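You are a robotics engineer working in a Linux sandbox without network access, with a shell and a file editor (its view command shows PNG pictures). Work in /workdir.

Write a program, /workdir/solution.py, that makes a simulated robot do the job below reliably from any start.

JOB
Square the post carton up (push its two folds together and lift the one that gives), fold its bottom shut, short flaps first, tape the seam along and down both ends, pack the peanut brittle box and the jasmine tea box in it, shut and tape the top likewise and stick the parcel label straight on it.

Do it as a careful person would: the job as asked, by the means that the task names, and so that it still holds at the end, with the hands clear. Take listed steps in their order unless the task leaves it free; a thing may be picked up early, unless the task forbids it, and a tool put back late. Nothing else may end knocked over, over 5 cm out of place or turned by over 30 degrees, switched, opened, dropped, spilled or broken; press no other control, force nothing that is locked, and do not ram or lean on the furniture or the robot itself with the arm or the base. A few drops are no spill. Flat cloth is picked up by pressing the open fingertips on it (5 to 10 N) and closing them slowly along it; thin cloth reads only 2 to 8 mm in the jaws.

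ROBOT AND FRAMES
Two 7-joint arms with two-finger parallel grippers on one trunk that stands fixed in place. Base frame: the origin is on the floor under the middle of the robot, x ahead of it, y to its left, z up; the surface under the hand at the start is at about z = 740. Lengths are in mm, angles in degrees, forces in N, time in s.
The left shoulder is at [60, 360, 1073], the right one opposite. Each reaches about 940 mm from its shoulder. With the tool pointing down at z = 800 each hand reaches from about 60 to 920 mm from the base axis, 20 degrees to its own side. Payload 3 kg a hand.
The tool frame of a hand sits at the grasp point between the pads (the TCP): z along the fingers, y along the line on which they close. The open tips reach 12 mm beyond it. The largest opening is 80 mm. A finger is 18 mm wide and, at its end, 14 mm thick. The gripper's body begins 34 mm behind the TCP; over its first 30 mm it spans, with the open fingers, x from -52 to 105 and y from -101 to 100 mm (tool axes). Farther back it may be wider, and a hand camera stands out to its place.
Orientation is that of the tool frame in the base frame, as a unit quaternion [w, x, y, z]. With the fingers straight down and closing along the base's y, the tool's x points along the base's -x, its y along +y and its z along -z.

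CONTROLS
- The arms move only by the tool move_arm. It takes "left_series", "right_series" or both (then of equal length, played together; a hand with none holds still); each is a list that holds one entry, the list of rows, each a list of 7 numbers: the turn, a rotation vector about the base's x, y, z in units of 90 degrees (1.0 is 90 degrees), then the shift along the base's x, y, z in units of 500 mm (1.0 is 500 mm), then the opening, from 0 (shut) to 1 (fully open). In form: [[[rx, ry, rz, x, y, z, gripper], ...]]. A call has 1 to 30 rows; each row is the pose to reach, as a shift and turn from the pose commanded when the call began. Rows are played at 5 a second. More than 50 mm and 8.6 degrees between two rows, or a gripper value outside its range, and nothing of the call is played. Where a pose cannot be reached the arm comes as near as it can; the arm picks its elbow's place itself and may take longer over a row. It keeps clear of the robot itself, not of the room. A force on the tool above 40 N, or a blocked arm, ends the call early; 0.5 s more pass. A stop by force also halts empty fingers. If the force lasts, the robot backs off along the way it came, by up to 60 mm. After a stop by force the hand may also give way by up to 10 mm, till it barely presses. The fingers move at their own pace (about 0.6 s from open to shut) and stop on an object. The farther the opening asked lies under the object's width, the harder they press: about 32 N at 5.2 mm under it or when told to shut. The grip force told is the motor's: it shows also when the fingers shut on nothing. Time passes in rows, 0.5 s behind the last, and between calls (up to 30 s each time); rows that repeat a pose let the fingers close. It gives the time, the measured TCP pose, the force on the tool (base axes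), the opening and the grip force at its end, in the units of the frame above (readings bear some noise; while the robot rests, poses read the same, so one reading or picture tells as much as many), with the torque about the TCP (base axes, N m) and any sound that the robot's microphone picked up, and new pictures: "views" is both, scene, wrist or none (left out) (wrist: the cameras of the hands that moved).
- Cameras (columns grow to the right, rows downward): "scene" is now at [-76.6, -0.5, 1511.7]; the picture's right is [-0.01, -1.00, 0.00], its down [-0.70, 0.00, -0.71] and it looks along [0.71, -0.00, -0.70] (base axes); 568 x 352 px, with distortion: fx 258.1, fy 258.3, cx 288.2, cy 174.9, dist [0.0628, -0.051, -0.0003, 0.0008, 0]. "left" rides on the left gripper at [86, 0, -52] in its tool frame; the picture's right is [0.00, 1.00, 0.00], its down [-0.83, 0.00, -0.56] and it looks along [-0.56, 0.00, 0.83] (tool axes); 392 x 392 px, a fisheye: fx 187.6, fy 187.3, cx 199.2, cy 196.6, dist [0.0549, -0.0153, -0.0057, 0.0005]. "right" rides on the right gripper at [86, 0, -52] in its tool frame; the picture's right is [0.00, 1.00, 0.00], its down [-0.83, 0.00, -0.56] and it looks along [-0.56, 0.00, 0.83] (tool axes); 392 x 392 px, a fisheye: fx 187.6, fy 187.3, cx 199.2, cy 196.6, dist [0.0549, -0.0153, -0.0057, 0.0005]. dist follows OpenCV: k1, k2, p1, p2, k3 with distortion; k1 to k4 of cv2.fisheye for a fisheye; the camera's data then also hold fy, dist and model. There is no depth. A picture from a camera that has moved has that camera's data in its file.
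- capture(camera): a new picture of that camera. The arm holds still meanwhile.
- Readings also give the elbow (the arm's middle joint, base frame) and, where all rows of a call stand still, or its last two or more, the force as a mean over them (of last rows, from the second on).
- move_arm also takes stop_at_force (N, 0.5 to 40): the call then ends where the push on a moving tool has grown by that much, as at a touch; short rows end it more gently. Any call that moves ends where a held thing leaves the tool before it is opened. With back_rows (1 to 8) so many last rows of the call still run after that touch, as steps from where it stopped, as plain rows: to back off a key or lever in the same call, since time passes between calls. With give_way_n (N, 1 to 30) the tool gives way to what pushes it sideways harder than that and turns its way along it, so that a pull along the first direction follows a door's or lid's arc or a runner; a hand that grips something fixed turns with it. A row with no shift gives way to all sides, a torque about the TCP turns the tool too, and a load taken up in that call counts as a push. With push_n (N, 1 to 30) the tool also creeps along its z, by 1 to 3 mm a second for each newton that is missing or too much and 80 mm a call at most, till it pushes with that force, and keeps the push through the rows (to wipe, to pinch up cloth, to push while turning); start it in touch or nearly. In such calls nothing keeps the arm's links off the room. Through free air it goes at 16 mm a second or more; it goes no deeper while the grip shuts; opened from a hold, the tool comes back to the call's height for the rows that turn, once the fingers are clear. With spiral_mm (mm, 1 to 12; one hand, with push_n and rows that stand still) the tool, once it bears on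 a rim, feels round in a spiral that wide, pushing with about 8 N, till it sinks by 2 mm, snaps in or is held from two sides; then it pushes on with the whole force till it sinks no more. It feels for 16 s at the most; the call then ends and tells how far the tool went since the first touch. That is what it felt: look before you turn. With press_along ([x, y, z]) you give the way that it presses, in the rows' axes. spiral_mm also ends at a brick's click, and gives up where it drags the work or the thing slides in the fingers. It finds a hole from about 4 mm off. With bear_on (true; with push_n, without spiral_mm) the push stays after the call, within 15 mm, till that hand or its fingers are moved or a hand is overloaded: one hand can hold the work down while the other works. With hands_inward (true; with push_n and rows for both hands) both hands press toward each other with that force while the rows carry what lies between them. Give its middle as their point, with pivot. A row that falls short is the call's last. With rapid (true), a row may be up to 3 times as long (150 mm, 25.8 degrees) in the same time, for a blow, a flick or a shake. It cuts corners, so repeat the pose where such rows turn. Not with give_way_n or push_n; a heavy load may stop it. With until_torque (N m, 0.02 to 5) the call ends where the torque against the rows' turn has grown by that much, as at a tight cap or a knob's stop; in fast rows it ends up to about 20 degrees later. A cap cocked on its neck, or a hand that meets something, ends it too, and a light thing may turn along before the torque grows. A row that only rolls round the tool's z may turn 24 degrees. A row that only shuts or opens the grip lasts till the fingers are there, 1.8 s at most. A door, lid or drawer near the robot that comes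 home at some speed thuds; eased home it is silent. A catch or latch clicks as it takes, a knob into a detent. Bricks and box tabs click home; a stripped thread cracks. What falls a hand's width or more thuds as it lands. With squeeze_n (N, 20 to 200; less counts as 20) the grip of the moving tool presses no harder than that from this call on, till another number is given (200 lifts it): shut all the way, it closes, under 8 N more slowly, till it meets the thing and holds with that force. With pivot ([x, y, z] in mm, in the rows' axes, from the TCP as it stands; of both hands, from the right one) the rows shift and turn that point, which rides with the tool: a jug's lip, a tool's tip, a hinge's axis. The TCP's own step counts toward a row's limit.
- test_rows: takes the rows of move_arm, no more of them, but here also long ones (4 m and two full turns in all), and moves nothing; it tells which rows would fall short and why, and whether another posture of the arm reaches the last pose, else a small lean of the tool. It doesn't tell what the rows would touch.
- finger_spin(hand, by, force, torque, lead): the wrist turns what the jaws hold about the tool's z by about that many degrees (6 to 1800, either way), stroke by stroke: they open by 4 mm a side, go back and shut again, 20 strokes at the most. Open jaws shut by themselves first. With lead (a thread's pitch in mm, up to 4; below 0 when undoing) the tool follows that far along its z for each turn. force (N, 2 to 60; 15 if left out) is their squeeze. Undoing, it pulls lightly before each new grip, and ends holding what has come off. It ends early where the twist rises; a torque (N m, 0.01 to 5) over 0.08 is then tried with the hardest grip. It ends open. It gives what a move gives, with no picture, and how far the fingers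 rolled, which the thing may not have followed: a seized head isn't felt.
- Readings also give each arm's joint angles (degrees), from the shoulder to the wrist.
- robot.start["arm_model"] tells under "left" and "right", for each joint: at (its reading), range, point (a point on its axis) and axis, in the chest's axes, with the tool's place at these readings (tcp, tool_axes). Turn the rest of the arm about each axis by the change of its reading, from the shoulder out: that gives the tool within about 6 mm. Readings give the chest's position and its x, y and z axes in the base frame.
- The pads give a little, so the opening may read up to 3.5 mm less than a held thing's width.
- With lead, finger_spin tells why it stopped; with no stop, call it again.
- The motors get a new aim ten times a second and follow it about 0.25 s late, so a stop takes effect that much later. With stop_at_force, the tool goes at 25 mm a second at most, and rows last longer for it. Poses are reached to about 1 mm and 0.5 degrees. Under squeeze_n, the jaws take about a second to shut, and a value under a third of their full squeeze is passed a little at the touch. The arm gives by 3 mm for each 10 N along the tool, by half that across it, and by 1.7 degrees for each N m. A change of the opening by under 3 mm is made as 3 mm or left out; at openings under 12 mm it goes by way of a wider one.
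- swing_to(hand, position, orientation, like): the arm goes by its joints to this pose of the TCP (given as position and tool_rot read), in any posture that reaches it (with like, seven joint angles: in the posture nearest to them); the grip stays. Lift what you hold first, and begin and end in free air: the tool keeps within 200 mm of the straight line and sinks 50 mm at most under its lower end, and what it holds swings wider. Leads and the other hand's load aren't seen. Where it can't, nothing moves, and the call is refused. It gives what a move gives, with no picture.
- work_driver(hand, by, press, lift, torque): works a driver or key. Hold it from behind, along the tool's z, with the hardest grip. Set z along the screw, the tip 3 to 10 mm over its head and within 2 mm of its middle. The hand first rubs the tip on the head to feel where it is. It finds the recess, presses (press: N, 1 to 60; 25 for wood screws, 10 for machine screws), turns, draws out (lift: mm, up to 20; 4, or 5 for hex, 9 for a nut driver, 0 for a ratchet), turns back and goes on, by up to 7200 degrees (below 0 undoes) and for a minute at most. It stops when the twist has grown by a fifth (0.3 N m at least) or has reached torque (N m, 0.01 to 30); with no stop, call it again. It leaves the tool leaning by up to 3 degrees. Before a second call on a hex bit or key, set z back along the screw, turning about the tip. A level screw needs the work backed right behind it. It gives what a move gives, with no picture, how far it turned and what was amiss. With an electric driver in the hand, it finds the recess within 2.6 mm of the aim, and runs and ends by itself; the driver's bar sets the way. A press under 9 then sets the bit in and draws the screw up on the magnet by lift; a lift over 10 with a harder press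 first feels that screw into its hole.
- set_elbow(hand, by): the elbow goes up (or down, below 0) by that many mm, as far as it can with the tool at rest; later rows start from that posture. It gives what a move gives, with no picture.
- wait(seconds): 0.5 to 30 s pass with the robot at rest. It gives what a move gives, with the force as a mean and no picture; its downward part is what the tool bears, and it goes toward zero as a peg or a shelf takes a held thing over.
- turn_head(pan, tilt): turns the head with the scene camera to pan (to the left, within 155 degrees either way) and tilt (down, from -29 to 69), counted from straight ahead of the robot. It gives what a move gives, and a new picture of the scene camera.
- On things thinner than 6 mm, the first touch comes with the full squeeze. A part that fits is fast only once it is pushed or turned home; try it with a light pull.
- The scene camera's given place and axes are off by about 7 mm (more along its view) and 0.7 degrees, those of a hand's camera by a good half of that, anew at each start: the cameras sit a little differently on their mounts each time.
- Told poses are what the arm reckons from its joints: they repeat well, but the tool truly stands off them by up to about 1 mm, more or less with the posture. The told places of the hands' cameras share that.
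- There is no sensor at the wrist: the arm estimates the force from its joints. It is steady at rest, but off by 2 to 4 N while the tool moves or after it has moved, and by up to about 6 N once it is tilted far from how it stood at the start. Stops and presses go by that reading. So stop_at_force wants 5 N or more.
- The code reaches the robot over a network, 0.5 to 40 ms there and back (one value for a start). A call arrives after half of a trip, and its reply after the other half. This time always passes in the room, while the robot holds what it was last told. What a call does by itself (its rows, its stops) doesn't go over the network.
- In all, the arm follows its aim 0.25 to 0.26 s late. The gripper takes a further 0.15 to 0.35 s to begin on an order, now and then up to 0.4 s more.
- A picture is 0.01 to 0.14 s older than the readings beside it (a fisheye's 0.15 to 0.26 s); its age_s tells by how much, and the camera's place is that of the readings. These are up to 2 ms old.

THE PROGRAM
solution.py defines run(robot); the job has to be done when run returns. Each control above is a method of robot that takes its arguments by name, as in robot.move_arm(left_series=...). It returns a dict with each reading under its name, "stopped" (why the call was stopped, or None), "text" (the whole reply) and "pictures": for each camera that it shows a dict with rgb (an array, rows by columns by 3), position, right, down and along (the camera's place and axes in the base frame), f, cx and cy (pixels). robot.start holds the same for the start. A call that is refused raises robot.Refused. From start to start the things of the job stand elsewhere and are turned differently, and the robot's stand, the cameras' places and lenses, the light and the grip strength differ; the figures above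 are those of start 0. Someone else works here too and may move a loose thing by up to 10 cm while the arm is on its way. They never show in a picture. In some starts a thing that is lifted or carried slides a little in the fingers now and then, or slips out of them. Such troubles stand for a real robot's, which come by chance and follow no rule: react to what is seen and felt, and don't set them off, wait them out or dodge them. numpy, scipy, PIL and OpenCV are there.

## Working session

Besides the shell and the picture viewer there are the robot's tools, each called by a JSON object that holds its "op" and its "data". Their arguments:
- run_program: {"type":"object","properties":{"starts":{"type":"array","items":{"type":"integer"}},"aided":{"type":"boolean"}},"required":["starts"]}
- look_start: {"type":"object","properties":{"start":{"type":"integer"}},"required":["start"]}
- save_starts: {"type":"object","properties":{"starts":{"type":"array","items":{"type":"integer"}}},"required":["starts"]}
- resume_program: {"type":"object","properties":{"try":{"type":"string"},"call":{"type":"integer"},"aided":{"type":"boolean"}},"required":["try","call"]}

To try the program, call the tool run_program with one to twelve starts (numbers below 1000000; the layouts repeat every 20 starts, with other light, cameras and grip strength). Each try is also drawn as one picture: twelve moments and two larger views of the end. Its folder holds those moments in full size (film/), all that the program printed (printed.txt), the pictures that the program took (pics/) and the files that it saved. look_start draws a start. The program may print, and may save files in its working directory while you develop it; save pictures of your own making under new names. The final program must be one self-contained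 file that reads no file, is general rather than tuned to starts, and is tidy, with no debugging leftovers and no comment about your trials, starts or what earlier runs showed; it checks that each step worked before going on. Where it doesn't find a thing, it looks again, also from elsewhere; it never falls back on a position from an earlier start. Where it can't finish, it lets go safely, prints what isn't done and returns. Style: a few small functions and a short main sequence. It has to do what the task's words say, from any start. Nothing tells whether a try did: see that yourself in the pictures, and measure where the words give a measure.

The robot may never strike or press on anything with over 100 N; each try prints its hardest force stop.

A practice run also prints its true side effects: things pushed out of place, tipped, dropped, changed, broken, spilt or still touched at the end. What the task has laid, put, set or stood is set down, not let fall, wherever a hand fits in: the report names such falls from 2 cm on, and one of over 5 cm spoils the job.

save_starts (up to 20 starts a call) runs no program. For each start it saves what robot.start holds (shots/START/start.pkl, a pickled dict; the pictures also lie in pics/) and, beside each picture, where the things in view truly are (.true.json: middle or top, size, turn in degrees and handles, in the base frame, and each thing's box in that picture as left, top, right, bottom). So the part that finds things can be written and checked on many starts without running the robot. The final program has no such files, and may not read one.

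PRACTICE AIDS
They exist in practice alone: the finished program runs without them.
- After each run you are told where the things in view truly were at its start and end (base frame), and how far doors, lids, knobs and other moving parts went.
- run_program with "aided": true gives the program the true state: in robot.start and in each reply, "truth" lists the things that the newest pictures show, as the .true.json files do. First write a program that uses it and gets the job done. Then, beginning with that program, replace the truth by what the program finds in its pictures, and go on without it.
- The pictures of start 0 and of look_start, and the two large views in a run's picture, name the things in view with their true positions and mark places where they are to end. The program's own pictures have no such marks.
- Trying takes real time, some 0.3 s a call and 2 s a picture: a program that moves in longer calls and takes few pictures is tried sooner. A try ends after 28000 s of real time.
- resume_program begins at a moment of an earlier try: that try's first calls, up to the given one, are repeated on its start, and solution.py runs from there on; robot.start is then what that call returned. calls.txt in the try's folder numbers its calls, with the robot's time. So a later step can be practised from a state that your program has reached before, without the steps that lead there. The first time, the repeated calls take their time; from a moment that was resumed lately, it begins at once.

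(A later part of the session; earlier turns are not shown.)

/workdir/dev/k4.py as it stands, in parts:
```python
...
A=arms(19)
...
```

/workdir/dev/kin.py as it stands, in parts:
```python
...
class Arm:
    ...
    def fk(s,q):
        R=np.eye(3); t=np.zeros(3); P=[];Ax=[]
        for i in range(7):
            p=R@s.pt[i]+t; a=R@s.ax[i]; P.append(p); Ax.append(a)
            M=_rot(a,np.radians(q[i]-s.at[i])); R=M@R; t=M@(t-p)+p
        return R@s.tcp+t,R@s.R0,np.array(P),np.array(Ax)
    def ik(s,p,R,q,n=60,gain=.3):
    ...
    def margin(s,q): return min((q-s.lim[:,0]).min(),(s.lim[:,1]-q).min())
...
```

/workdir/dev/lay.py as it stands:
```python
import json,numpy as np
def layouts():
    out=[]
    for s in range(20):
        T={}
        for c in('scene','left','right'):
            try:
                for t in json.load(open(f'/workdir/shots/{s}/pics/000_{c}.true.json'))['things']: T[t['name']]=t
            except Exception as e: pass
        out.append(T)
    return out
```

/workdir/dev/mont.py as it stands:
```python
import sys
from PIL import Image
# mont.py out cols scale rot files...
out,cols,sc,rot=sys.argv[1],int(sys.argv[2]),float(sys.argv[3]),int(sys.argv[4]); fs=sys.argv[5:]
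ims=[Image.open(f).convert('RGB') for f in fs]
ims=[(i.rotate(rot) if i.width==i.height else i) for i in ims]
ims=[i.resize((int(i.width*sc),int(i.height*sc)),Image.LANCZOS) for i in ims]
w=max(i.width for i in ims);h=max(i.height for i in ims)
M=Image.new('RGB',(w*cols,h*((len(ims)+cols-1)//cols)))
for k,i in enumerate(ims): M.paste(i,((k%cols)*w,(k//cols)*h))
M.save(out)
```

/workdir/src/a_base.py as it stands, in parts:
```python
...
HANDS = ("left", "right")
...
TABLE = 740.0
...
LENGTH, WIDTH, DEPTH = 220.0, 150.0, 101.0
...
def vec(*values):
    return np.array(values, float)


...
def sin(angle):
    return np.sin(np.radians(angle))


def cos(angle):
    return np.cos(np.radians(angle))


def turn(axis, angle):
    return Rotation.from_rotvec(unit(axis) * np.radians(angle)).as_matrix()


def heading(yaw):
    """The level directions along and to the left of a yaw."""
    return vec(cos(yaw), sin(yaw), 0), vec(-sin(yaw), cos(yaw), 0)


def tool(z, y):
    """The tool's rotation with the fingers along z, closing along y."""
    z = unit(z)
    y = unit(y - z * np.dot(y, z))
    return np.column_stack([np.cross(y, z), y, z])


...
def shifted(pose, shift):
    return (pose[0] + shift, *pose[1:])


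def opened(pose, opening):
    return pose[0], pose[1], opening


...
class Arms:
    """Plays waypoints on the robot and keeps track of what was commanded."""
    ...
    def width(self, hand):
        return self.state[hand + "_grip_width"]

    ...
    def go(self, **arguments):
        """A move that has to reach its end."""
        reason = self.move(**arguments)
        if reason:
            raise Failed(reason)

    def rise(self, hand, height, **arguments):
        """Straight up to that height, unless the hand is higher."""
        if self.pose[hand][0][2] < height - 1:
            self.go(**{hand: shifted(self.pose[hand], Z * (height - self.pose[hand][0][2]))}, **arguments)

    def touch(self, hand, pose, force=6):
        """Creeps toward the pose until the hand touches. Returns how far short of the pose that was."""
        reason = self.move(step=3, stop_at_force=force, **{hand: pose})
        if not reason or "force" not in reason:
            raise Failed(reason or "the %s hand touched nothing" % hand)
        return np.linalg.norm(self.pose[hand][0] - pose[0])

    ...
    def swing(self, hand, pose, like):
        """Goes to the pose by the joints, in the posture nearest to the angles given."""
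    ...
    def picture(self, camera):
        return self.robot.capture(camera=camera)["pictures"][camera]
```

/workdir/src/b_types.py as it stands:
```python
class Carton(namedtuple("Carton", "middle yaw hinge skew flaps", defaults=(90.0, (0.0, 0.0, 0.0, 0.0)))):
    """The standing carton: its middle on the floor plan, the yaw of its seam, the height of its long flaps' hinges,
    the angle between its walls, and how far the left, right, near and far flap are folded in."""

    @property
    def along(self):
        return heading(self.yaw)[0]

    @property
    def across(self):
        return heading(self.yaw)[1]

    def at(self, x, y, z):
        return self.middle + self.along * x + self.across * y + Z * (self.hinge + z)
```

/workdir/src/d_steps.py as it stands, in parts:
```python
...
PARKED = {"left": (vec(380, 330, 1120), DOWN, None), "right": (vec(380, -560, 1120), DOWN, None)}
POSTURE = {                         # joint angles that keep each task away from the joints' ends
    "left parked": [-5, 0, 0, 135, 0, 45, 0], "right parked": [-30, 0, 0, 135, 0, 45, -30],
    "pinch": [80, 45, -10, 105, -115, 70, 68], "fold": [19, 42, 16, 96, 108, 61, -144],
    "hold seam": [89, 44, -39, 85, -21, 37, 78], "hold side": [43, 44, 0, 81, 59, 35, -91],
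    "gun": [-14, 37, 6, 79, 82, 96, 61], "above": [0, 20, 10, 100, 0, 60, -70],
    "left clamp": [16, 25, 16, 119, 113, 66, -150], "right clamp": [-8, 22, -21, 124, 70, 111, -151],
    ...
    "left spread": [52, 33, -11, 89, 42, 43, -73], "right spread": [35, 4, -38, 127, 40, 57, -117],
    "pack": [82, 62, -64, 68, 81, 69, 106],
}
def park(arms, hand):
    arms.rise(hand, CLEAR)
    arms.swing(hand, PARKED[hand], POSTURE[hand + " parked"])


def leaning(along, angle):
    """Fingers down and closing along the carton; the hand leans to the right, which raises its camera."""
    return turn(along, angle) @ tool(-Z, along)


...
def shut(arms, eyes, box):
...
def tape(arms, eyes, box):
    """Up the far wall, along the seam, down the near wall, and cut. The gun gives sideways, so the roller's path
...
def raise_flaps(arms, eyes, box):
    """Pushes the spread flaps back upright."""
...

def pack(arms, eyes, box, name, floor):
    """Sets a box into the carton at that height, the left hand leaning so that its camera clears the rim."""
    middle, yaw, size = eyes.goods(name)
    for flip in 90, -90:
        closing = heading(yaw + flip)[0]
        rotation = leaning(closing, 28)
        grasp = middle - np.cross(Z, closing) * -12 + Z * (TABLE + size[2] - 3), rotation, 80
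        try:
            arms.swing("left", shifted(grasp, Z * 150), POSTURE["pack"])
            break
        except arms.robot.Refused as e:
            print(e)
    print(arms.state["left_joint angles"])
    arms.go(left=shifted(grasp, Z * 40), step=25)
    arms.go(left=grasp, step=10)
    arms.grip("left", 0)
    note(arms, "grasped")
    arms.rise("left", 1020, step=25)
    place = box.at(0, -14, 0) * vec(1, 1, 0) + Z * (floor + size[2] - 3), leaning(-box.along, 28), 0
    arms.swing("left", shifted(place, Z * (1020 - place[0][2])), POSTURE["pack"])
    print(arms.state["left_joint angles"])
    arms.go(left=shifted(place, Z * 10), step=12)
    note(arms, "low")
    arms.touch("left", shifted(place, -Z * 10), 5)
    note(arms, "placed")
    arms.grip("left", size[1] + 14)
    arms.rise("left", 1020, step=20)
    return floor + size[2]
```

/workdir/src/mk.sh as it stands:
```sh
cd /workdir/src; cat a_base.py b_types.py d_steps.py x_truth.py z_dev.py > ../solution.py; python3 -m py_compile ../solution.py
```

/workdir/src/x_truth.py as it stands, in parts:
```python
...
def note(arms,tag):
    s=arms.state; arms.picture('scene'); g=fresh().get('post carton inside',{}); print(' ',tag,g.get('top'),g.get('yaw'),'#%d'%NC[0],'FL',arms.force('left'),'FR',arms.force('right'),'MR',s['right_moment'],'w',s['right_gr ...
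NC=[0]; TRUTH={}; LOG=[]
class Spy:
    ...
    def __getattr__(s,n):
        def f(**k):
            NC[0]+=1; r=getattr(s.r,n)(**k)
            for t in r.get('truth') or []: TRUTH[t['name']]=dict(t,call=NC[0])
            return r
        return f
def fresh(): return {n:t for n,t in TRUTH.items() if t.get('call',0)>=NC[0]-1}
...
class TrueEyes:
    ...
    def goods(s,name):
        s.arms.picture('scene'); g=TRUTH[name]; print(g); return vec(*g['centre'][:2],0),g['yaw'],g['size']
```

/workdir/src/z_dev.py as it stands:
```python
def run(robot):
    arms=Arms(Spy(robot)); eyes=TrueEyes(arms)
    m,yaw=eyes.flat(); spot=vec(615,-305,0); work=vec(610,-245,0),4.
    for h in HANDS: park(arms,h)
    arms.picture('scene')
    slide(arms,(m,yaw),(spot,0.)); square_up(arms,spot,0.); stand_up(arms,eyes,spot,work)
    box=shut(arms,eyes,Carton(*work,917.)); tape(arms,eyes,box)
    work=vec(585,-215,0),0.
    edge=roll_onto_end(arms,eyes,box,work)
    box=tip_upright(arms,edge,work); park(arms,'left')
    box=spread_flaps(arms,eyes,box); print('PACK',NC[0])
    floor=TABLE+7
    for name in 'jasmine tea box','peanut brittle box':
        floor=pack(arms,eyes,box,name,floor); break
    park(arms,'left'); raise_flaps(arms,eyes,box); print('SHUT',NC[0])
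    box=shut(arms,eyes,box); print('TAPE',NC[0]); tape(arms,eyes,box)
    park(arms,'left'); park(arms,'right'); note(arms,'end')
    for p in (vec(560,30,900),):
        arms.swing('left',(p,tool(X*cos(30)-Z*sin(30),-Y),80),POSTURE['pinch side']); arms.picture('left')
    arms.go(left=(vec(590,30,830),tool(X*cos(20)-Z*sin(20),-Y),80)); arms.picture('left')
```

```bash
cd /workdir; cat > dev/k6.py <<'E'
exec(open('/workdir/dev/k4.py').read().split("if __name__")[0])
def family(h,P,n=40):
    arm=A[h]; rng=np.random.default_rng(1); out=[]
    for i in range(n):
        q0=[rng.uniform(-120,120),rng.uniform(5,70),rng.uniform(-100,100),100,rng.uniform(-140,140),rng.uniform(40,120),rng.uniform(-180,90)]
        q,e=arm.ik(*P[:2],q0,n=40,gain=0.02)
        if e<2 and q[1]>0 and not any(np.abs(q-o).max()<20 for o in out): out.append(q)
    for q in sorted(out,key=lambda q:arm.fk(q)[2][3][1]): print('   ',q.astype(int),'elbow',arm.fk(q)[2][3].astype(int),'m',int(arm.margin(q)))
if __name__=='__main__':
  for z in (1132,1058):
    print(z); family('right',(vec(594,-315,z),leaning(X,20)))
  for h in HANDS: print(h); family(h,PARKED[h])
E
python3 dev/k6.py
```

```text
1132
    [-86  48 104 114 -28  73 117] elbow [ 153 -575 1299] m 1
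    [  90   26 -103  112   45   83   64] elbow [ 140 -234 1363] m 54
    [  79   50 -107  110   63  101   54] elbow [ 180 -151 1293] m 48
    [  53   96 -130  109  101  145   48] elbow [ 300 -139 1089] m 2
1058
    [-85  48  97 121 -31  64 116] elbow [ 160 -581 1290] m 2
    [ 88  15 -94 120  38  67  66] elbow [ 144 -283 1379] m 52
    [  79   50 -100  117   65   92   50] elbow [ 182 -144 1285] m 48
    [  63   94 -118  116   97  132   45] elbow [ 266 -106 1086] m 4
left
    [ 109   79 -132  145   48  103  -44] elbow [  18   56 1185] m 19
    [-136   50  150  149  -23   78   28] elbow [ -58  526 1327] m 13
right
    [-154   49  134  140  -33   80   -1] elbow [ -96 -501 1322] m 9
    [  70   68 -126  138   48   96  -77] elbow [ 216 -121 1232] m 30
```

```bash
cd /workdir; cat > dev/k6.py <<'E'
exec(open('/workdir/dev/k4.py').read().split("if __name__")[0])
def family(h,P,q0,n=7,st=18):
    arm=A[h]; q0,e=arm.ik(*P[:2],q0,n=60,gain=0); out=[q0]
    for sg in(1,-1):
        q=q0.copy(); prev=None
        for k in range(n):
            for j in range(3):
                pp,RR,Pj,Ax=arm.fk(q); J=np.vstack([np.cross(Ax,pp-Pj).T/300,Ax.T]); v=np.linalg.svd(J)[2][-1]
                v=v*sg*np.sign(v[0]) if prev is None else v*np.sign(v@prev); prev=v
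                q,e=arm.ik(*P[:2],q+v*st/3*1.5,n=8,gain=0)
            if e>2: break
            out=out+[q] if sg>0 else [q]+out
    for q in out: print('   ',q.astype(int),'elbow',arm.fk(q)[2][3].astype(int),'m',int(arm.margin(q)))
if __name__=='__main__':
  for z in (1132,1058):
    print(z); family('right',(vec(594,-315,z),leaning(X,20)),[-30,15,35,115,10,65,100],4)
  for h in HANDS: print(h); family(h,PARKED[h],POSTURE[h+' parked'],2)
E
python3 dev/k6.py
```

```text
1132
    [-98 -43  74 111  58  95  56] elbow [ 167 -170 1316] m 55
    [-89 -26  76 112  45  83  64] elbow [ 140 -234 1363] m 54
    [-76 -13  69 114  33  75  72] elbow [ 125 -299 1387] m 46
    [-58  -7  54 115  27  72  76] elbow [ 121 -332 1392] m 42
    [-38  -5  35 115  24  71  78] elbow [ 120 -346 1393] m 40
    [-19  -4  17 115  22  71  79] elbow [ 119 -354 1394] m 39
    [  0  -4  -1 115  21  70  80] elbow [ 119 -362 1394] m 38
    [ 19  -4 -20 115  19  70  82] elbow [ 119 -369 1394] m 36
    [ 38  -5 -38 115  17  69  83] elbow [ 119 -379 1393] m 35
1058
    [-95 -29  84 119  50  76  58] elbow [ 155 -219 1352] m 54
    [-90 -12  85 121  35  66  68] elbow [ 142 -297 1382] m 50
    [-76  -3  74 122  26  61  74] elbow [ 138 -346 1389] m 44
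    [-57  -1  55 122  24  61  76] elbow [ 138 -354 1390] m 42
    [-37  -1  36 122  23  61  76] elbow [ 138 -357 1390] m 42
    [-18   0  17 122  23  60  77] elbow [ 138 -359 1390] m 41
    [  0   0  -1 122  23  60  77] elbow [ 137 -361 1390] m 41
    [ 19   0 -20 122  22  60  77] elbow [ 137 -362 1390] m 41
    [ 38  -1 -39 122  22  60  77] elbow [ 137 -364 1390] m 41
left
    [-34 -51  30 149  24  79 -18] elbow [ -85  210 1324] m 24
    [-17 -46  18 149  13  75  -7] elbow [ -97  284 1348] m 24
    [  0 -43   4 150   3  73   2] elbow [ -98  354 1358] m 23
    [ 17 -44 -10 150  -7  73  12] elbow [ -90  423 1355] m 23
    [ 35 -48 -23 149 -18  76  22] elbow [ -71  493 1340] m 24
right
    [-66 -37  29 142  18  72 -48] elbow [  44 -219 1367] m 31
    [-49 -33  14 142   8  70 -39] elbow [   5 -264 1380] m 31
    [-30 -32   0 142   0  69 -31] elbow [ -25 -309 1384] m 31
    [-12 -33 -16 142  -9  70 -23] elbow [ -52 -358 1379] m 31
    [  4 -38 -31 142 -19  73 -14] elbow [ -76 -414 1364] m 31
```

```bash
cd /workdir/src; sed -i 's/"above": \[0, 20, 10, 100, 0, 60, -70\]/"above": [-15, 0, 15, 118, 22, 66, 78]/; s/"left parked": \[-5, 0, 0, 135, 0, 45, 0\], "right parked": \[-30, 0, 0, 135, 0, 45, -30\]/"left parked": [0, -43, 0, 150, 0, 73, 0], "right parked": [-30, -32, 0, 142, 0, 69, -30]/' d_steps.py
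python3 - <<'E'
s=open('x_truth.py').read()
s=s.replace("            return r\n","            if 'left_joint angles' in r: open('joints.txt','a').write('%d %s L %s %s R %s %s\\n'%(NC[0],n,[int(x) for x in r['left_joint angles']],[int(x) for x in r['left_elbow']],[int(x) for x in r['right_joint angles']],[int(x) for x in r['right_elbow']]))\n            return r\n")
open('x_truth.py','w').write(s)
E
sh mk.sh
```

```text
(no output)
```

{"op": "run_program", "data": {"starts": [39], "aided": true}}

```text
start 39: the program crashed; ended at 430 s after 209 calls; force stops 0; side effects: pc tea broken; pc tea is still touched; picture: runs/055_start39/film.png
truly, at the start (base frame, mm): post carton middle [642.0, -225.0, 742.0], turned -90.0 degrees; peanut brittle box middle [614.0, 32.0, 758.0], turned -96.0 degrees; post carton inside top [597.0, -225.0, 818.0], turned -90.0 degrees; jasmine tea box middle [525.0, 179.0, 760.0], turned 162.0 degrees; parcel label middle [717.0, 30.0, 815.0], turned -90.0 degrees; label feeder middle [743.0, 30.0, 777.0], turned -90.0 degrees; post carton back bottom flap middle [553.0, -375.0, 751.0], turned to 0.0 degrees (shut 90.0, open 0.0); post carton back wall middle [642.0, -375.0, 751.0], turned to 178.0 degrees (shut 90.0, open 0.0); post carton back top flap middle [731.0, -375.0, 751.0], turned to 0.0 degrees (shut 90.0, open 0.0); post carton front bottom flap middle [553.0, -225.0, 742.0], turned to 0.0 degrees (shut 90.0, open 0.0); post carton left bottom flap middle [557.0, -190.0, 748.0], turned to 0.0 degrees (shut 90.0, open 0.0); post carton left wall middle [642.0, -190.0, 748.0], turned to 2.0 degrees (shut 90.0, open 0.0); post carton front top flap middle [731.0, -225.0, 742.0], turned to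 0.0 degrees (shut 90.0, open 0.0); post carton left top flap middle [727.0, -190.0, 748.0], turned to 0.0 degrees (shut 90.0, open 0.0); red tape gun middle [651.0, -636.0, 769.0], turned 10.0 degrees
truly, at the end (base frame, mm): post carton middle [585.0, -291.0, 792.0], turned -180.0 degrees; peanut brittle box middle [614.0, 32.0, 758.0], turned -96.0 degrees; post carton inside top [584.0, -215.0, 748.0], turned -180.0 degrees; jasmine tea box middle [523.0, 179.0, 1001.0], turned 162.0 degrees; parcel label middle [717.0, 30.0, 815.0], turned -90.0 degrees; post carton back top flap middle [584.0, -119.0, 876.0], turned to -29.8 degrees (shut 90.0, open 0.0); label feeder middle [743.0, 30.0, 777.0], turned -90.0 degrees; post carton back wall middle [584.0, -138.0, 792.0], turned to 90.2 degrees (shut 90.0, open 0.0); post carton front top flap middle [585.0, -310.0, 876.0], turned to -30.0 degrees (shut 90.0, open 0.0); post carton right top flap middle [473.0, -215.0, 877.0], turned to 0.1 degrees (shut 90.0, open 0.0); post carton left top flap middle [696.0, -214.0, 877.0], turned to 0.0 degrees (shut 90.0, open 0.0)
truly, parts that move: post carton back bottom flap turns from 90 (shut) to 0 (open) degrees: 0 at the start, -2.1 to 90.3 on the way, 90.1 at the end; post carton back wall turns from 90 (shut) to 0 (open) degrees: 178 at the start, 47.1 to 178 on the way, 90.2 at the end; post carton back top flap turns from 90 (shut) to 0 (open) degrees: 0 at the start, -61.2 to 2.4 on the way, -29.8 at the end; post carton front bottom flap turns from 90 (shut) to 0 (open) degrees: 0 at the start, -1.5 to 90.3 on the way, 90.1 at the end; post carton left bottom flap turns from 90 (shut) to 0 (open) degrees: 0 at the start, 0 to 122.4 on the way, 89.8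 at the end; post carton left wall turns from 90 (shut) to 0 (open) degrees: 2 at the start, 2 to 132.9 on the way, 89.8 at the end; post carton front top flap turns from 90 (shut) to 0 (open) degrees: 0 at the start, -61.5 to 3.4 on the way, -30 at the end; post carton left top flap turns from 90 (shut) to 0 (open) degrees: 0 at the start, 0 to 0 on the way, 0 at the end
lamp [590.0, -245.0, 911.0] 0.0 #156 FL [-0.6 14.   5.6] FR [ -0.2 -11.2   2.6] MR [-0.05, 0.08, -0.3] w 59.8
  rolled [663.0, -217.0, 871.0] -91.0 #158 FL [ 1.7 11.8  5. ] FR [  0.7 -10.1   0.9] MR [-0.44, -0.03, -0.39] w 60.1
  down [662.0, -216.0, 854.0] 90.0 #161 FL [ 2.3 -1.9  3.7] FR [-1.2  3.7  2.4] MR [-0.21, 0.05, -0.38] w 59.8
  pinched [662.0, -215.0, 854.0] 86.0 #171 FL [2.3 2.3 1.1] FR [ 0.  -0.7  0.4] MR [0.17, -0.13, 0.0] w 59.8
  hanging [584.0, -212.0, 774.0] 180.0 #173 FL [-0.8 -1.3  1. ] FR [ 1.2 -0.7  0.2] MR [0.09, -0.1, 0.04] w 59.8
  down [586.0, -216.0, 748.0] -180.0 #176 FL [-1.4 -0.4  2.5] FR [ 0.3 -0.3  0.6] MR [-0.04, -0.19, 0.04] w 59.8
box #184 [ 584.7 -215.3] 0.0 89.8 (0.3, 1.2, 0.1, 0.0)
  inside [585.0, -215.0, 748.0] -180.0 #189 FL [-0.6 -0.9  1.2] FR [ 0.   1.4 -0.8] MR [-0.04, 0.08, -0.02] w 79.8
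  spread [584.0, -215.0, 748.0] -180.0 #191 FL [-0.4 -3.3  6.7] FR [0.3 2.6 5.4] MR [0.01, 0.01, 0.0] w 79.8
box #199 [ 584.7 -214.3] 0.0 89.8 (-29.8, -30.0, 0.1, 0.0)
PACK 201
{'name': 'jasmine tea box', 'centre': [525.0, 179.0, 760.0], 'size': [80.0, 50.0, 40.0], 'yaw': 162.0, 'tilt': 0, 'foot_top_z': [740.0, 780.0], 'call': 202}
[0.4, 15.2, 30.7, 123.5, 139.7, -19.7, 46.1]
  grasped [584.0, -215.0, 748.0] -180.0 #207 FL [0.6 0.1 3.5] FR [0.6 1.  0.8] MR [-0.01, 0.09, 0.09] w 79.8
Traceback (most recent call last):
  File "solution.py", line 696, in run
    floor=pack(arms,eyes,box,name,floor); break
  File "solution.py", line 623, in pack
    arms.swing("left", shifted(place, Z * (1020 - place[0][2])), POSTURE["pack"])
    ~~~~~~~~~~^^^^^^^^^^^^^^^^^^^^^^^^^^^^^^^^^^^^^^^^^^^^^^^^^^^^^^^^^^^^^^^^^^^
  File "solution.py", line 165, in swing
    self.state = self.robot.swing_to(hand=hand, position=[*map(float, pose[0])], orientation=[w, x, y, z], like=like)
                 ~~~~~~~~~~~~~~~~~~~^^^^^^^^^^^^^^^^^^^^^^^^^^^^^^^^^^^^^^^^^^^^^^^^^^^^^^^^^^^^^^^^^^^^^^^^^^^^^^^^^
  File "solution.py", line 643, in f
    NC[0]+=1; r=getattr(s.r,n)(**k)
                ~~~~~~~~~~~~~~^^^^^
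Refused: it found no way there; nothing moved
```

```bash
cd /workdir; tail -12 runs/055_start39/joints.txt; tail -22 runs/055_start39/calls.txt; cat > dev/k7.py <<'E'
exec(open('/workdir/dev/k6.py').read().split("if __name__=='__main__':\n  for z")[0])
from lay import layouts
for y in(-229,-190):
  for z in(777,1000): print(y,z); family('left',(vec(585,y,z),leaning(-X,28)),[82,62,-64,68,81,69,106],3,14)
for s,T in enumerate(layouts()):
    print(s,*['%s %s %d;'%(n[:6],np.array(T[n]['centre'][:2],int),T[n]['yaw']) for n in('peanut brittle box','jasmine tea box','label feeder','parcel label') if n in T])
E
python3 dev/k7.py
```

```text
193 move_arm L [51, 23, -14, 98, 38, 46, -75] [199, 217, 1332] R [24, 0, -27, 125, 32, 59, -111] [143, -364, 1388]
194 move_arm L [51, 19, -15, 95, 34, 52, -70] [191, 230, 1343] R [24, 0, -27, 125, 33, 59, -111] [144, -362, 1389]
195 swing_to L [2, -43, 2, 150, 1, 73, 3] [-100, 361, 1357] R [24, 0, -27, 125, 33, 60, -111] [144, -362, 1389]
196 swing_to L [2, -43, 2, 150, 1, 73, 3] [-98, 360, 1359] R [-5, -2, 7, 124, 23, 59, 79] [130, -356, 1391]
197 move_arm L [2, -43, 2, 150, 1, 73, 3] [-98, 360, 1359] R [-5, -2, 7, 124, 23, 59, 79] [129, -355, 1391]
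200 move_arm L [2, -43, 2, 150, 1, 73, 3] [-98, 360, 1359] R [-5, -4, 7, 121, 23, 63, 81] [118, -355, 1394]
201 swing_to L [2, -43, 2, 150, 1, 73, 3] [-98, 360, 1359] R [-30, -32, -1, 142, 0, 69, -31] [-26, -312, 1383]
203 swing_to L [0, 15, 30, 123, 139, -19, 46] [211, 316, 1359] R [-30, -32, -1, 142, 0, 69, -31] [-26, -312, 1383]
204 move_arm L [44, 26, -14, 126, 135, 0, 58] [227, 226, 1320] R [-30, -32, -1, 142, 0, 69, -31] [-26, -312, 1383]
205 move_arm L [48, 33, -19, 124, 141, 4, 56] [236, 199, 1294] R [-30, -32, -1, 142, 0, 69, -31] [-26, -312, 1383]
206 move_arm L [48, 33, -18, 124, 140, 3, 56] [236, 200, 1296] R [-30, -32, -1, 142, 0, 69, -31] [-26, -312, 1383]
208 move_arm L [-26, 11, 56, 116, 152, -32, 29] [186, 346, 1374] R [-30, -32, -1, 142, 0, 69, -31] [-26, -312, 1383]
187 392.2 s swing_to
188 394.3 s move_arm
189 394.3 s capture
190 400.4 s move_arm
191 400.4 s capture
192 402.4 s move_arm
193 403.7 s move_arm
194 404.6 s move_arm
195 407.1 s swing_to
196 412.3 s swing_to
197 413.4 s move_arm
198 413.5 s capture
199 413.5 s capture
200 414.2 s move_arm
201 417.6 s swing_to
202 417.6 s capture
203 421.6 s swing_to
204 423.1 s move_arm
205 424.4 s move_arm
206 426.9 s move_arm
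207 426.9 s capture
208 429.5 s move_arm
-229 777
    [ 57  61 -14  73  56  35  98] elbow [ 248  106 1155] m 20
    [ 65  64 -27  72  69  41  94] elbow [ 227   88 1144] m 24
    [ 72  68 -39  71  81  48  93] elbow [ 205   73 1128] m 25
    [ 78  75 -52  71  93  55  92] elbow [ 185   60 1105] m 23
    [ 83  83 -64  71 105  63  93] elbow [ 168   52 1076] m 15
    [ 87  92 -76  72 116  71  96] elbow [ 155   49 1041] m 6
-229 1000
    [ 63  41 -25  78  47  51 110] elbow [ 209  139 1261] m 8
    [ 72  45 -38  77  57  56 106] elbow [ 191  119 1250] m 12
    [ 79  50 -52  76  69  62 103] elbow [ 174   99 1232] m 15
    [ 84  58 -65  75  80  69 102] elbow [ 160   80 1208] m 16
    [ 88  67 -77  75  92  77 101] elbow [ 149   64 1177] m 17
    [ 89  77 -88  75 104  85 102] elbow [ 145   52 1141] m 16
    [ 88  87 -99  76 116  93 105] elbow [ 147   46 1103] m 11
-190 777
    [ 56  56 -14  81  60  34  91] elbow [ 247  115 1180] m 27
    [ 65  59 -27  80  72  41  88] elbow [ 223   94 1169] m 30
    [ 73  64 -40  80  83  48  86] elbow [ 199   75 1151] m 32
    [ 80  71 -52  80  94  56  86] elbow [ 176   59 1125] m 27
    [ 86  80 -64  80 105  64  87] elbow [ 155   48 1092] m 18
    [ 89  90 -75  81 116  73  90] elbow [ 140   44 1051] m 8
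-190 1000
    [ 64  36 -27  86  48  49 105] elbow [ 199  154 1284] m 13
    [ 74  40 -41  85  58  54 101] elbow [ 181  132 1273] m 17
    [ 81  46 -54  84  69  61  98] elbow [ 163  109 1254] m 20
    [ 87  54 -66  84  80  69  97] elbow [ 146   86 1227] m 21
    [ 91  64 -78  84  91  77  96] elbow [ 134   65 1193] m 22
    [ 92  75 -89  84 102  86  97] elbow [ 129   51 1152] m 21
    [ 91  85 -99  85 114  95  99] elbow [ 131   43 1108] m 13
0 peanut [680 133] 58; jasmin [794 287] 18; parcel [789 157] -81;
1 peanut [493 -20] -157; jasmin [443 147] -24; label  [664   8] -73; parcel [639   0] -73;
2 peanut [471 -29] 86; jasmin [509 124] -20; label  [693  30] -90; parcel [667  30] -90;
3 peanut [528  64] -20; jasmin [608 281] -131; label  [703  91] -113; parcel [679 101] -113;
4 peanut [529 107] -19; jasmin [497 265] 174; label  [682 139] -103; parcel [656 145] -103;
5 peanut [559  74] 162; jasmin [543 230] -156; label  [776 154] -112; parcel [752 164] -112;
6 peanut [489 -53] -86; jasmin [535 158] -99; label  [665  21] -89; parcel [639  20] -89;
7 peanut [597 151] -131; jasmin [573 309] 90; label  [795 163] -118; parcel [772 175] -118;
8 peanut [481  61] -27; jasmin [609 204] -36; label  [768  23] -89; parcel [742  23] -89;
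9 peanut [418 150] 177; jasmin [503 292] -157; label  [610 133] -94; parcel [584 135] -94;
10 peanut [540  50] 6; jasmin [542 150] 55; label  [713  21] -94; parcel [688  23] -94;
11 peanut [585 -10] 75; jasmin [627 165] -163; label  [808  41] -75; parcel [783  34] -75;
12 peanut [595  42] 167; jasmin [639 143] 43; label  [811 128] -80; parcel [785 123] -80;
13 peanut [540 -72] -21; jasmin [554 116] -18; label  [719  -4] -69; parcel [695 -13] -69;
14 peanut [436 -30] 89; jasmin [548  25] -169; label  [693 -20] -90; parcel [667 -20] -90;
15 peanut [564 -52] -21; jasmin [552  80] 7; label  [753 -13] -79; parcel [728 -18] -79;
16 peanut [580  50] 161; jasmin [602 135] -3; label  [793  80] -90; parcel [767  80] -90;
17 peanut [529 -88] -25; jasmin [524  17] -83; label  [686  26] -69; parcel [662  17] -69;
18 peanut [409  51] 112; jasmin [398 187] -109; label  [555 181] -65; parcel [532 170] -65;
19 peanut [614  32] -96; jasmin [525 179] 162; label  [743  30] -90; parcel [717  30] -90;
```

```bash
cd /workdir; cat > dev/k8.py <<'E'
exec(open('/workdir/dev/k6.py').read().split("if __name__=='__main__':\n  for z")[0])
from lay import layouts
H=np.array([(x,y,-34) for x in(-20,20) for y in np.linspace(-100,100,21)]+[(x,s*y,z) for x in(-9,9) for s in(-1,1) for y,z in((38,12),(52,12),(58,-5),(70,-20))]+[(x,y,-40) for x in(-52,95) for y in(-16,0,16)]+[(44*cos(a),44*sin(a),-105) for a in range(0,360,30)])
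def clear(pose,t):
    P=pose[0]+H@pose[1].T; q=(P-t['centre'])@turn(Z,t['yaw']); s=np.array(t['size'])/2
    return np.maximum(np.linalg.norm(np.maximum(np.abs(q[:,:2])-s[:2],0),axis=1),q[:,2]-s[2]).min()
for s,T in enumerate(layouts()):
    if 'label feeder' not in T: l=T['parcel label']; T['label feeder']=dict(centre=np.array(l['centre'])+heading(l['yaw']+90)[0]*26-Z*38,yaw=l['yaw'],size=[120,118,75])
    out=[]
    for n,ob in(('peanut brittle box',['jasmine tea box']),('jasmine tea box',[])):
        t=T[n]; c=np.array(t['centre'],float); r=[]
        for f in(90,-90):
            h=(t['yaw']+f+150)%360-150; cl=heading(h)[0]; j1=np.degrees(np.arctan2(360-c[1],c[0]-60))
            cs=[min(clear((c*vec(1,1,0)+np.cross(Z,cl)*o+Z*(740+t['size'][2]-3),leaning(cl,28)),T[o_]) for o_ in ob+['label feeder','parcel label']) for o in(12,)]
            r.append('h%4d J7%4d c%3d'%(h,j1+h-90,cs[0]))
        out.append(' / '.join(r))
    print(s,' || '.join(out),'gun',T.get('red tape gun',{}).get('yaw'))
print(T['parcel label'],T['label feeder'])
E
python3 dev/k8.py
```

```text
0 h 148 J7  78 c  0 / h -32 J7-101 c  0 || h 108 J7  23 c  0 / h -72 J7-156 c  0 gun 5.0
1 h -67 J7-115 c 32 / h 113 J7  64 c 27 || h  66 J7   5 c103 / h-114 J7-174 c 98 gun -6.0
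2 h 176 J7 129 c 38 / h  -4 J7 -50 c 40 || h  70 J7   7 c 42 / h-110 J7-172 c 41 gun 10.0
3 h  70 J7  12 c 32 / h-110 J7-167 c 37 || h -41 J7-122 c 29 / h 139 J7  57 c 35 gun None
4 h  71 J7   9 c 17 / h-109 J7-170 c 27 || h -96 J7-173 c 59 / h  84 J7   6 c 59 gun 21.0
5 h-108 J7-168 c 35 / h  72 J7  11 c 40 || h -66 J7-140 c 88 / h 114 J7  39 c 81 gun 6.0
6 h   4 J7 -42 c 13 / h 184 J7 137 c  5 || h  -9 J7 -75 c 40 / h 171 J7 104 c 48 gun None
7 h -41 J7-109 c 45 / h 139 J7  70 c 38 || h 180 J7  95 c 89 / h   0 J7 -84 c 84 gun 7.0
8 h  63 J7   8 c 63 / h-117 J7-171 c 65 || h  54 J7 -20 c 82 / h-126 J7-200 c 78 gun -2.0
9 h -93 J7-152 c 37 / h  87 J7  27 c 30 || h -67 J7-148 c  8 / h 113 J7  31 c 11 gun -6.0
10 h  96 J7  38 c  0 / h -84 J7-141 c  0 || h 145 J7  78 c 24 / h -35 J7-101 c 24 gun 0.0
11 h 165 J7 110 c 48 / h -15 J7 -69 c 52 || h -73 J7-144 c 51 / h 107 J7  35 c 45 gun None
12 h-103 J7-162 c  3 / h  77 J7  17 c  6 || h 133 J7  63 c 10 / h -47 J7-116 c 17 gun 23.0
13 h  69 J7  20 c 34 / h-111 J7-159 c 40 || h  72 J7   8 c 50 / h-108 J7-171 c 50 gun 27.0
14 h 179 J7 135 c 13 / h  -1 J7 -44 c 15 || h -79 J7-134 c 26 / h 101 J7  45 c  7 gun None
15 h  69 J7  18 c 32 / h-111 J7-161 c 13 || h  97 J7  36 c 65 / h -83 J7-143 c 65 gun None
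16 h-109 J7-168 c  5 / h  71 J7  11 c  1 || h  87 J7  19 c 34 / h -93 J7-160 c 41 gun 10.0
17 h  65 J7  18 c  6 / h-115 J7-161 c  6 || h   7 J7 -46 c  0 / h 187 J7 133 c  0 gun None
18 h 202 J7 153 c  4 / h  22 J7 -26 c 10 || h -19 J7 -81 c  0 / h 161 J7  98 c  0 gun 5.0
19 h  -6 J7 -65 c  0 / h 174 J7 114 c  0 || h-108 J7-176 c 98 / h  72 J7   3 c100 gun 10.0
{'name': 'parcel label', 'centre': [717.0, 30.0, 815.0], 'size': [76.0, 114.0, 0.0], 'yaw': -90.0, 'tilt': 0, 'foot_top_z': [814.0, 816.0], 'box': [321, 242, 361, 274]} {'name': 'label feeder', 'centre': [743.0, 30.0, 777.0], 'size': [120.0, 118.0, 75.0], 'yaw': -90.0, 'tilt': 0, 'foot_top_z': [740.0, 815.0], 'box': [299, 230, 362, 283]}
```

```bash
cd /workdir/src; python3 - <<'E'
s=open('d_steps.py').read()
i=s.index('def pack(arms')
s=s[:i]+'''def overhand(hand, pose):
    """A plain posture, elbow up, for a pose with the fingers more or less down."""
    x, y, _ = pose[0]
    shoulder = np.degrees(np.arctan2((360 if hand == "left" else -360) - y, x - 60))
    closing = np.degrees(np.arctan2(pose[1][1, 1], pose[1][0, 1]))
    return [shoulder, 15, 0, 110, 0, 60, (shoulder + closing - 90 + 209) % 360 - 209]


def pack(arms, eyes, box, name, floor):
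    """Sets a box into the carton at that height, the left hand leaning so that its camera clears the rim."""
    middle, yaw, size = eyes.goods(name)
    angle = (yaw + 90 + 20) % 180 - 20
    closing = heading(angle)[0]
    grasp = middle + np.cross(Z, closing) * 12 + Z * (TABLE + size[2] - 3), leaning(closing, 28), size[1] + 22
    arms.swing("left", shifted(grasp, Z * 150), overhand("left", grasp))
    arms.go(left=shifted(grasp, Z * 40), step=25)
    arms.go(left=grasp, step=10)
    arms.go(left=opened(grasp, 0), hold=4, squeeze_n=20)
    print(arms.width("left"), arms.state["left_gripper_force"])
    arms.picture("left")
    arms.rise("left", 1000, step=25)
    place = box.at(0, -14, 0) * vec(1, 1, 0) + Z * (floor + size[2] - 3), leaning(-box.along, 28), 0
    arms.swing("left", shifted(place, Z * (980 - place[0][2])), POSTURE["pack"])
    arms.picture("left")
    arms.go(left=shifted(place, Z * 10), step=12)
    note(arms, "low")
    arms.touch("left", shifted(place, -Z * 10), 5)
    note(arms, "placed")
    arms.go(left=opened(arms.pose["left"], size[1] + 14), hold=2, squeeze_n=200)
    arms.rise("left", 980, step=20)
    arms.picture("left")
    print(TRUTH[name])
    return floor + size[2]
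'''
s=s.replace('"pack": [82, 62, -64, 68, 81, 69, 106]','"pack": [79, 50, -52, 76, 69, 62, 103]')
open('d_steps.py','w').write(s)
E
cat > z_dev.py <<'E'
def run(robot):
    arms=Arms(Spy(robot)); eyes=TrueEyes(arms)
    box=Carton(vec(584.7,-214.8,0),0.,TABLE+1.75+DEPTH)
    floor=TABLE+7
    for name in 'jasmine tea box',:
        floor=pack(arms,eyes,box,name,floor); break
    park(arms,'left'); raise_flaps(arms,eyes,box); print('SHUT',NC[0])
    box=shut(arms,eyes,box); print('TAPE',NC[0]); tape(arms,eyes,box)
    park(arms,'left'); park(arms,'right'); note(arms,'end')
    for p in (vec(560,30,900),):
        arms.swing('left',(p,tool(X*cos(30)-Z*sin(30),-Y),80),POSTURE['pinch side']); arms.picture('left')
    arms.go(left=(vec(590,30,840),tool(X*cos(20)-Z*sin(20),-Y),80)); arms.picture('left')
E
sh mk.sh
```

```text
(no output)
```

{"op": "resume_program", "data": {"try": "055_start39", "call": 201, "aided": true}}

```text
start 39: the program crashed; ended at 595 s after 103 calls; force stops 0; side effects: pc carton back top is still touched; pc carton front top is still touched; picture: runs/056_start39/film.png
truly, at the start (base frame, mm): post carton middle [642.0, -225.0, 742.0], turned -90.0 degrees; peanut brittle box middle [614.0, 32.0, 758.0], turned -96.0 degrees; post carton inside top [597.0, -225.0, 818.0], turned -90.0 degrees; jasmine tea box middle [525.0, 179.0, 760.0], turned 162.0 degrees; parcel label middle [717.0, 30.0, 815.0], turned -90.0 degrees; label feeder middle [743.0, 30.0, 777.0], turned -90.0 degrees; post carton back bottom flap middle [553.0, -375.0, 751.0], turned to 0.0 degrees (shut 90.0, open 0.0); post carton back wall middle [642.0, -375.0, 751.0], turned to 178.0 degrees (shut 90.0, open 0.0); post carton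 back top flap middle [731.0, -375.0, 751.0], turned to 0.0 degrees (shut 90.0, open 0.0); post carton front bottom flap middle [553.0, -225.0, 742.0], turned to 0.0 degrees (shut 90.0, open 0.0); post carton left bottom flap middle [557.0, -190.0, 748.0], turned to 0.0 degrees (shut 90.0, open 0.0); post carton left wall middle [642.0, -190.0, 748.0], turned to 2.0 degrees (shut 90.0, open 0.0); post carton front top flap middle [731.0, -225.0, 742.0], turned to 0.0 degrees (shut 90.0, open 0.0); post carton left top flap middle [727.0, -190.0, 748.0], turned to 0.0 degrees (shut 90.0, open 0.0); red tape gun middle [651.0, -636.0, 769.0], turned 10.0 degrees
truly, at the end (base frame, mm): post carton middle [583.0, -288.0, 792.0], turned 179.0 degrees; peanut brittle box middle [614.0, 32.0, 758.0], turned -96.0 degrees; post carton inside top [585.0, -212.0, 748.0], turned 179.0 degrees; jasmine tea box middle [584.0, -214.0, 763.0], turned -91.0 degrees; parcel label middle [717.0, 30.0, 815.0], turned -90.0 degrees; post carton right top flap middle [511.0, -210.0, 839.0], turned to 90.0 degrees (shut 90.0, open 0.0); post carton right wall middle [473.0, -209.0, 792.0], turned to 89.8 degrees (shut 90.0, open 0.0); post carton front top flap middle [584.0, -250.0, 843.0], turned to 90.3 degrees (shut 90.0, open 0.0); post carton back top flap middle [585.0, -173.0, 843.0], turned to 90.3 degrees (shut 90.0, open 0.0); post carton right bottom flap middle [511.0, -210.0, 745.0], turned to 89.7 degrees (shut 90.0, open 0.0); post carton back wall middle [586.0, -135.0, 792.0], turned to 90.2 degrees (shut 90.0, open 0.0); post carton front bottom flap middle [584.0, -250.0, 742.0], turned to 90.0 degrees (shut 90.0, open 0.0); post carton back bottom flap middle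 [585.0, -173.0, 742.0], turned to 90.0 degrees (shut 90.0, open 0.0); post carton left top flap middle [658.0, -213.0, 839.0], turned to 90.0 degrees (shut 90.0, open 0.0); post carton left bottom flap middle [658.0, -213.0, 745.0], turned to 89.7 degrees (shut 90.0, open 0.0); post carton left wall middle [696.0, -213.0, 792.0], turned to 89.8 degrees (shut 90.0, open 0.0)
truly, parts that move: post carton back bottom flap turns from 90 (shut) to 0 (open) degrees: 0 at the start, -2.1 to 90.3 on the way, 90 at the end; post carton back wall turns from 90 (shut) to 0 (open) degrees: 178 at the start, 47.1 to 178 on the way, 90.2 at the end; post carton back top flap turns from 90 (shut) to 0 (open) degrees: 0 at the start, -61.4 to 90.3 on the way, 90.3 at the end; post carton front bottom flap turns from 90 (shut) to 0 (open) degrees: 0 at the start, -1.5 to 90.3 on the way, 90 at the end; post carton left bottom flap turns from 90 (shut) to 0 (open) degrees: 0 at the start, 0 to 122.4 on the way, 89.7 at the end; post carton left wall turns from 90 (shut) to 0 (open) degrees: 2 at the start, 2 to 132.9 on the way, 89.8 at the end; post carton front top flap turns from 90 (shut) to 0 (open) degrees: 0 at the start, -62.2 to 90.3 on the way, 90.3 at the end; post carton left top flap turns from 90 (shut) to 0 (open) degrees: 0 at the start, -0.1 to 122.9 on the way, 90 at the end
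{'name': 'jasmine tea box', 'centre': [525.0, 179.0, 760.0], 'size': [80.0, 50.0, 40.0], 'yaw': 162.0, 'tilt': 0, 'foot_top_z': [740.0, 780.0], 'call': 1}
46.6 16.1
  low [586.0, -215.0, 748.0] -180.0 #12 FL [-0.2  0.3  1. ] FR [ 1.8 -0.7  1.2] MR [0.15, 0.05, -0.17] w 79.8
  placed [586.0, -215.0, 748.0] -180.0 #14 FL [ 0.1 -0.7  2.2] FR [ 0.8 -0.7  1.7] MR [0.17, -0.02, -0.13] w 79.8
{'name': 'jasmine tea box', 'centre': [585.0, -217.0, 764.0], 'size': [80.0, 50.0, 40.0], 'yaw': -90.0, 'tilt': 0, 'foot_top_z': [744.0, 784.0], 'call': 17}
box #24 [ 585.7 -215.3] 0.0 89.8 (-30.0, -30.1, 0.1, 0.0)
  raised [586.0, -215.0, 748.0] 180.0 #30 FL [-0.5  1.2  1.9] FR [0.5 1.  2.2] MR [-0.2, -0.04, -0.13] w 79.8
SHUT 35
box #39 [ 585.7 -215.3] 0.0 89.8 (-8.9, -9.4, 0.1, 0.0)
box #47 [ 583.7 -215.3] 0.0 89.8 (-8.9, -9.4, 47.6, 0.0)
box #55 [ 585.7 -215.3] 0.0 89.8 (-8.9, -9.4, 47.5, 47.5)
box #63 [ 585.7 -215.3] 0.0 89.8 (-8.9, -9.4, 66.4, 47.5)
box #72 [ 585.7 -214.3] 0.0 89.8 (-8.9, -9.4, 66.4, 66.0)
box #84 [ 585.1 -212.3] -1.0 89.8 (43.9, -9.5, 86.5, 86.3)
box #94 [ 585.1 -212.3] -1.0 89.8 (43.3, 44.9, 86.4, 86.5)
box #101 [ 584.1 -211.3] -1.0 89.8 (90.3, 90.3, 90.0, 90.0)
TAPE 101
Traceback (most recent call last):
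  File "solution.py", line 695, in run
    box=shut(arms,eyes,box); print('TAPE',NC[0]); tape(arms,eyes,box)
                                                  ~~~~^^^^^^^^^^^^^^^
  File "solution.py", line 473, in tape
    grasp = take_gun(arms, eyes)
  File "solution.py", line 430, in take_gun
    centre, yaw = eyes.gun()
                  ~~~~~~~~^^
  File "solution.py", line 685, in gun
    s.arms.picture('scene'); g=TRUTH['red tape gun']; return vec(*g['centre']),g['yaw']
                               ~~~~~^^^^^^^^^^^^^^^^
KeyError: 'red tape gun'
```

```bash
cd /workdir; ls runs/056_start39/pics | grep left.png; python3 dev/mont.py pics/m.png 3 1.1 180 $(ls runs/056_start39/pics/*left.png | tail -3)
```

```text
248_left.png
251_left.png
258_left.png
```

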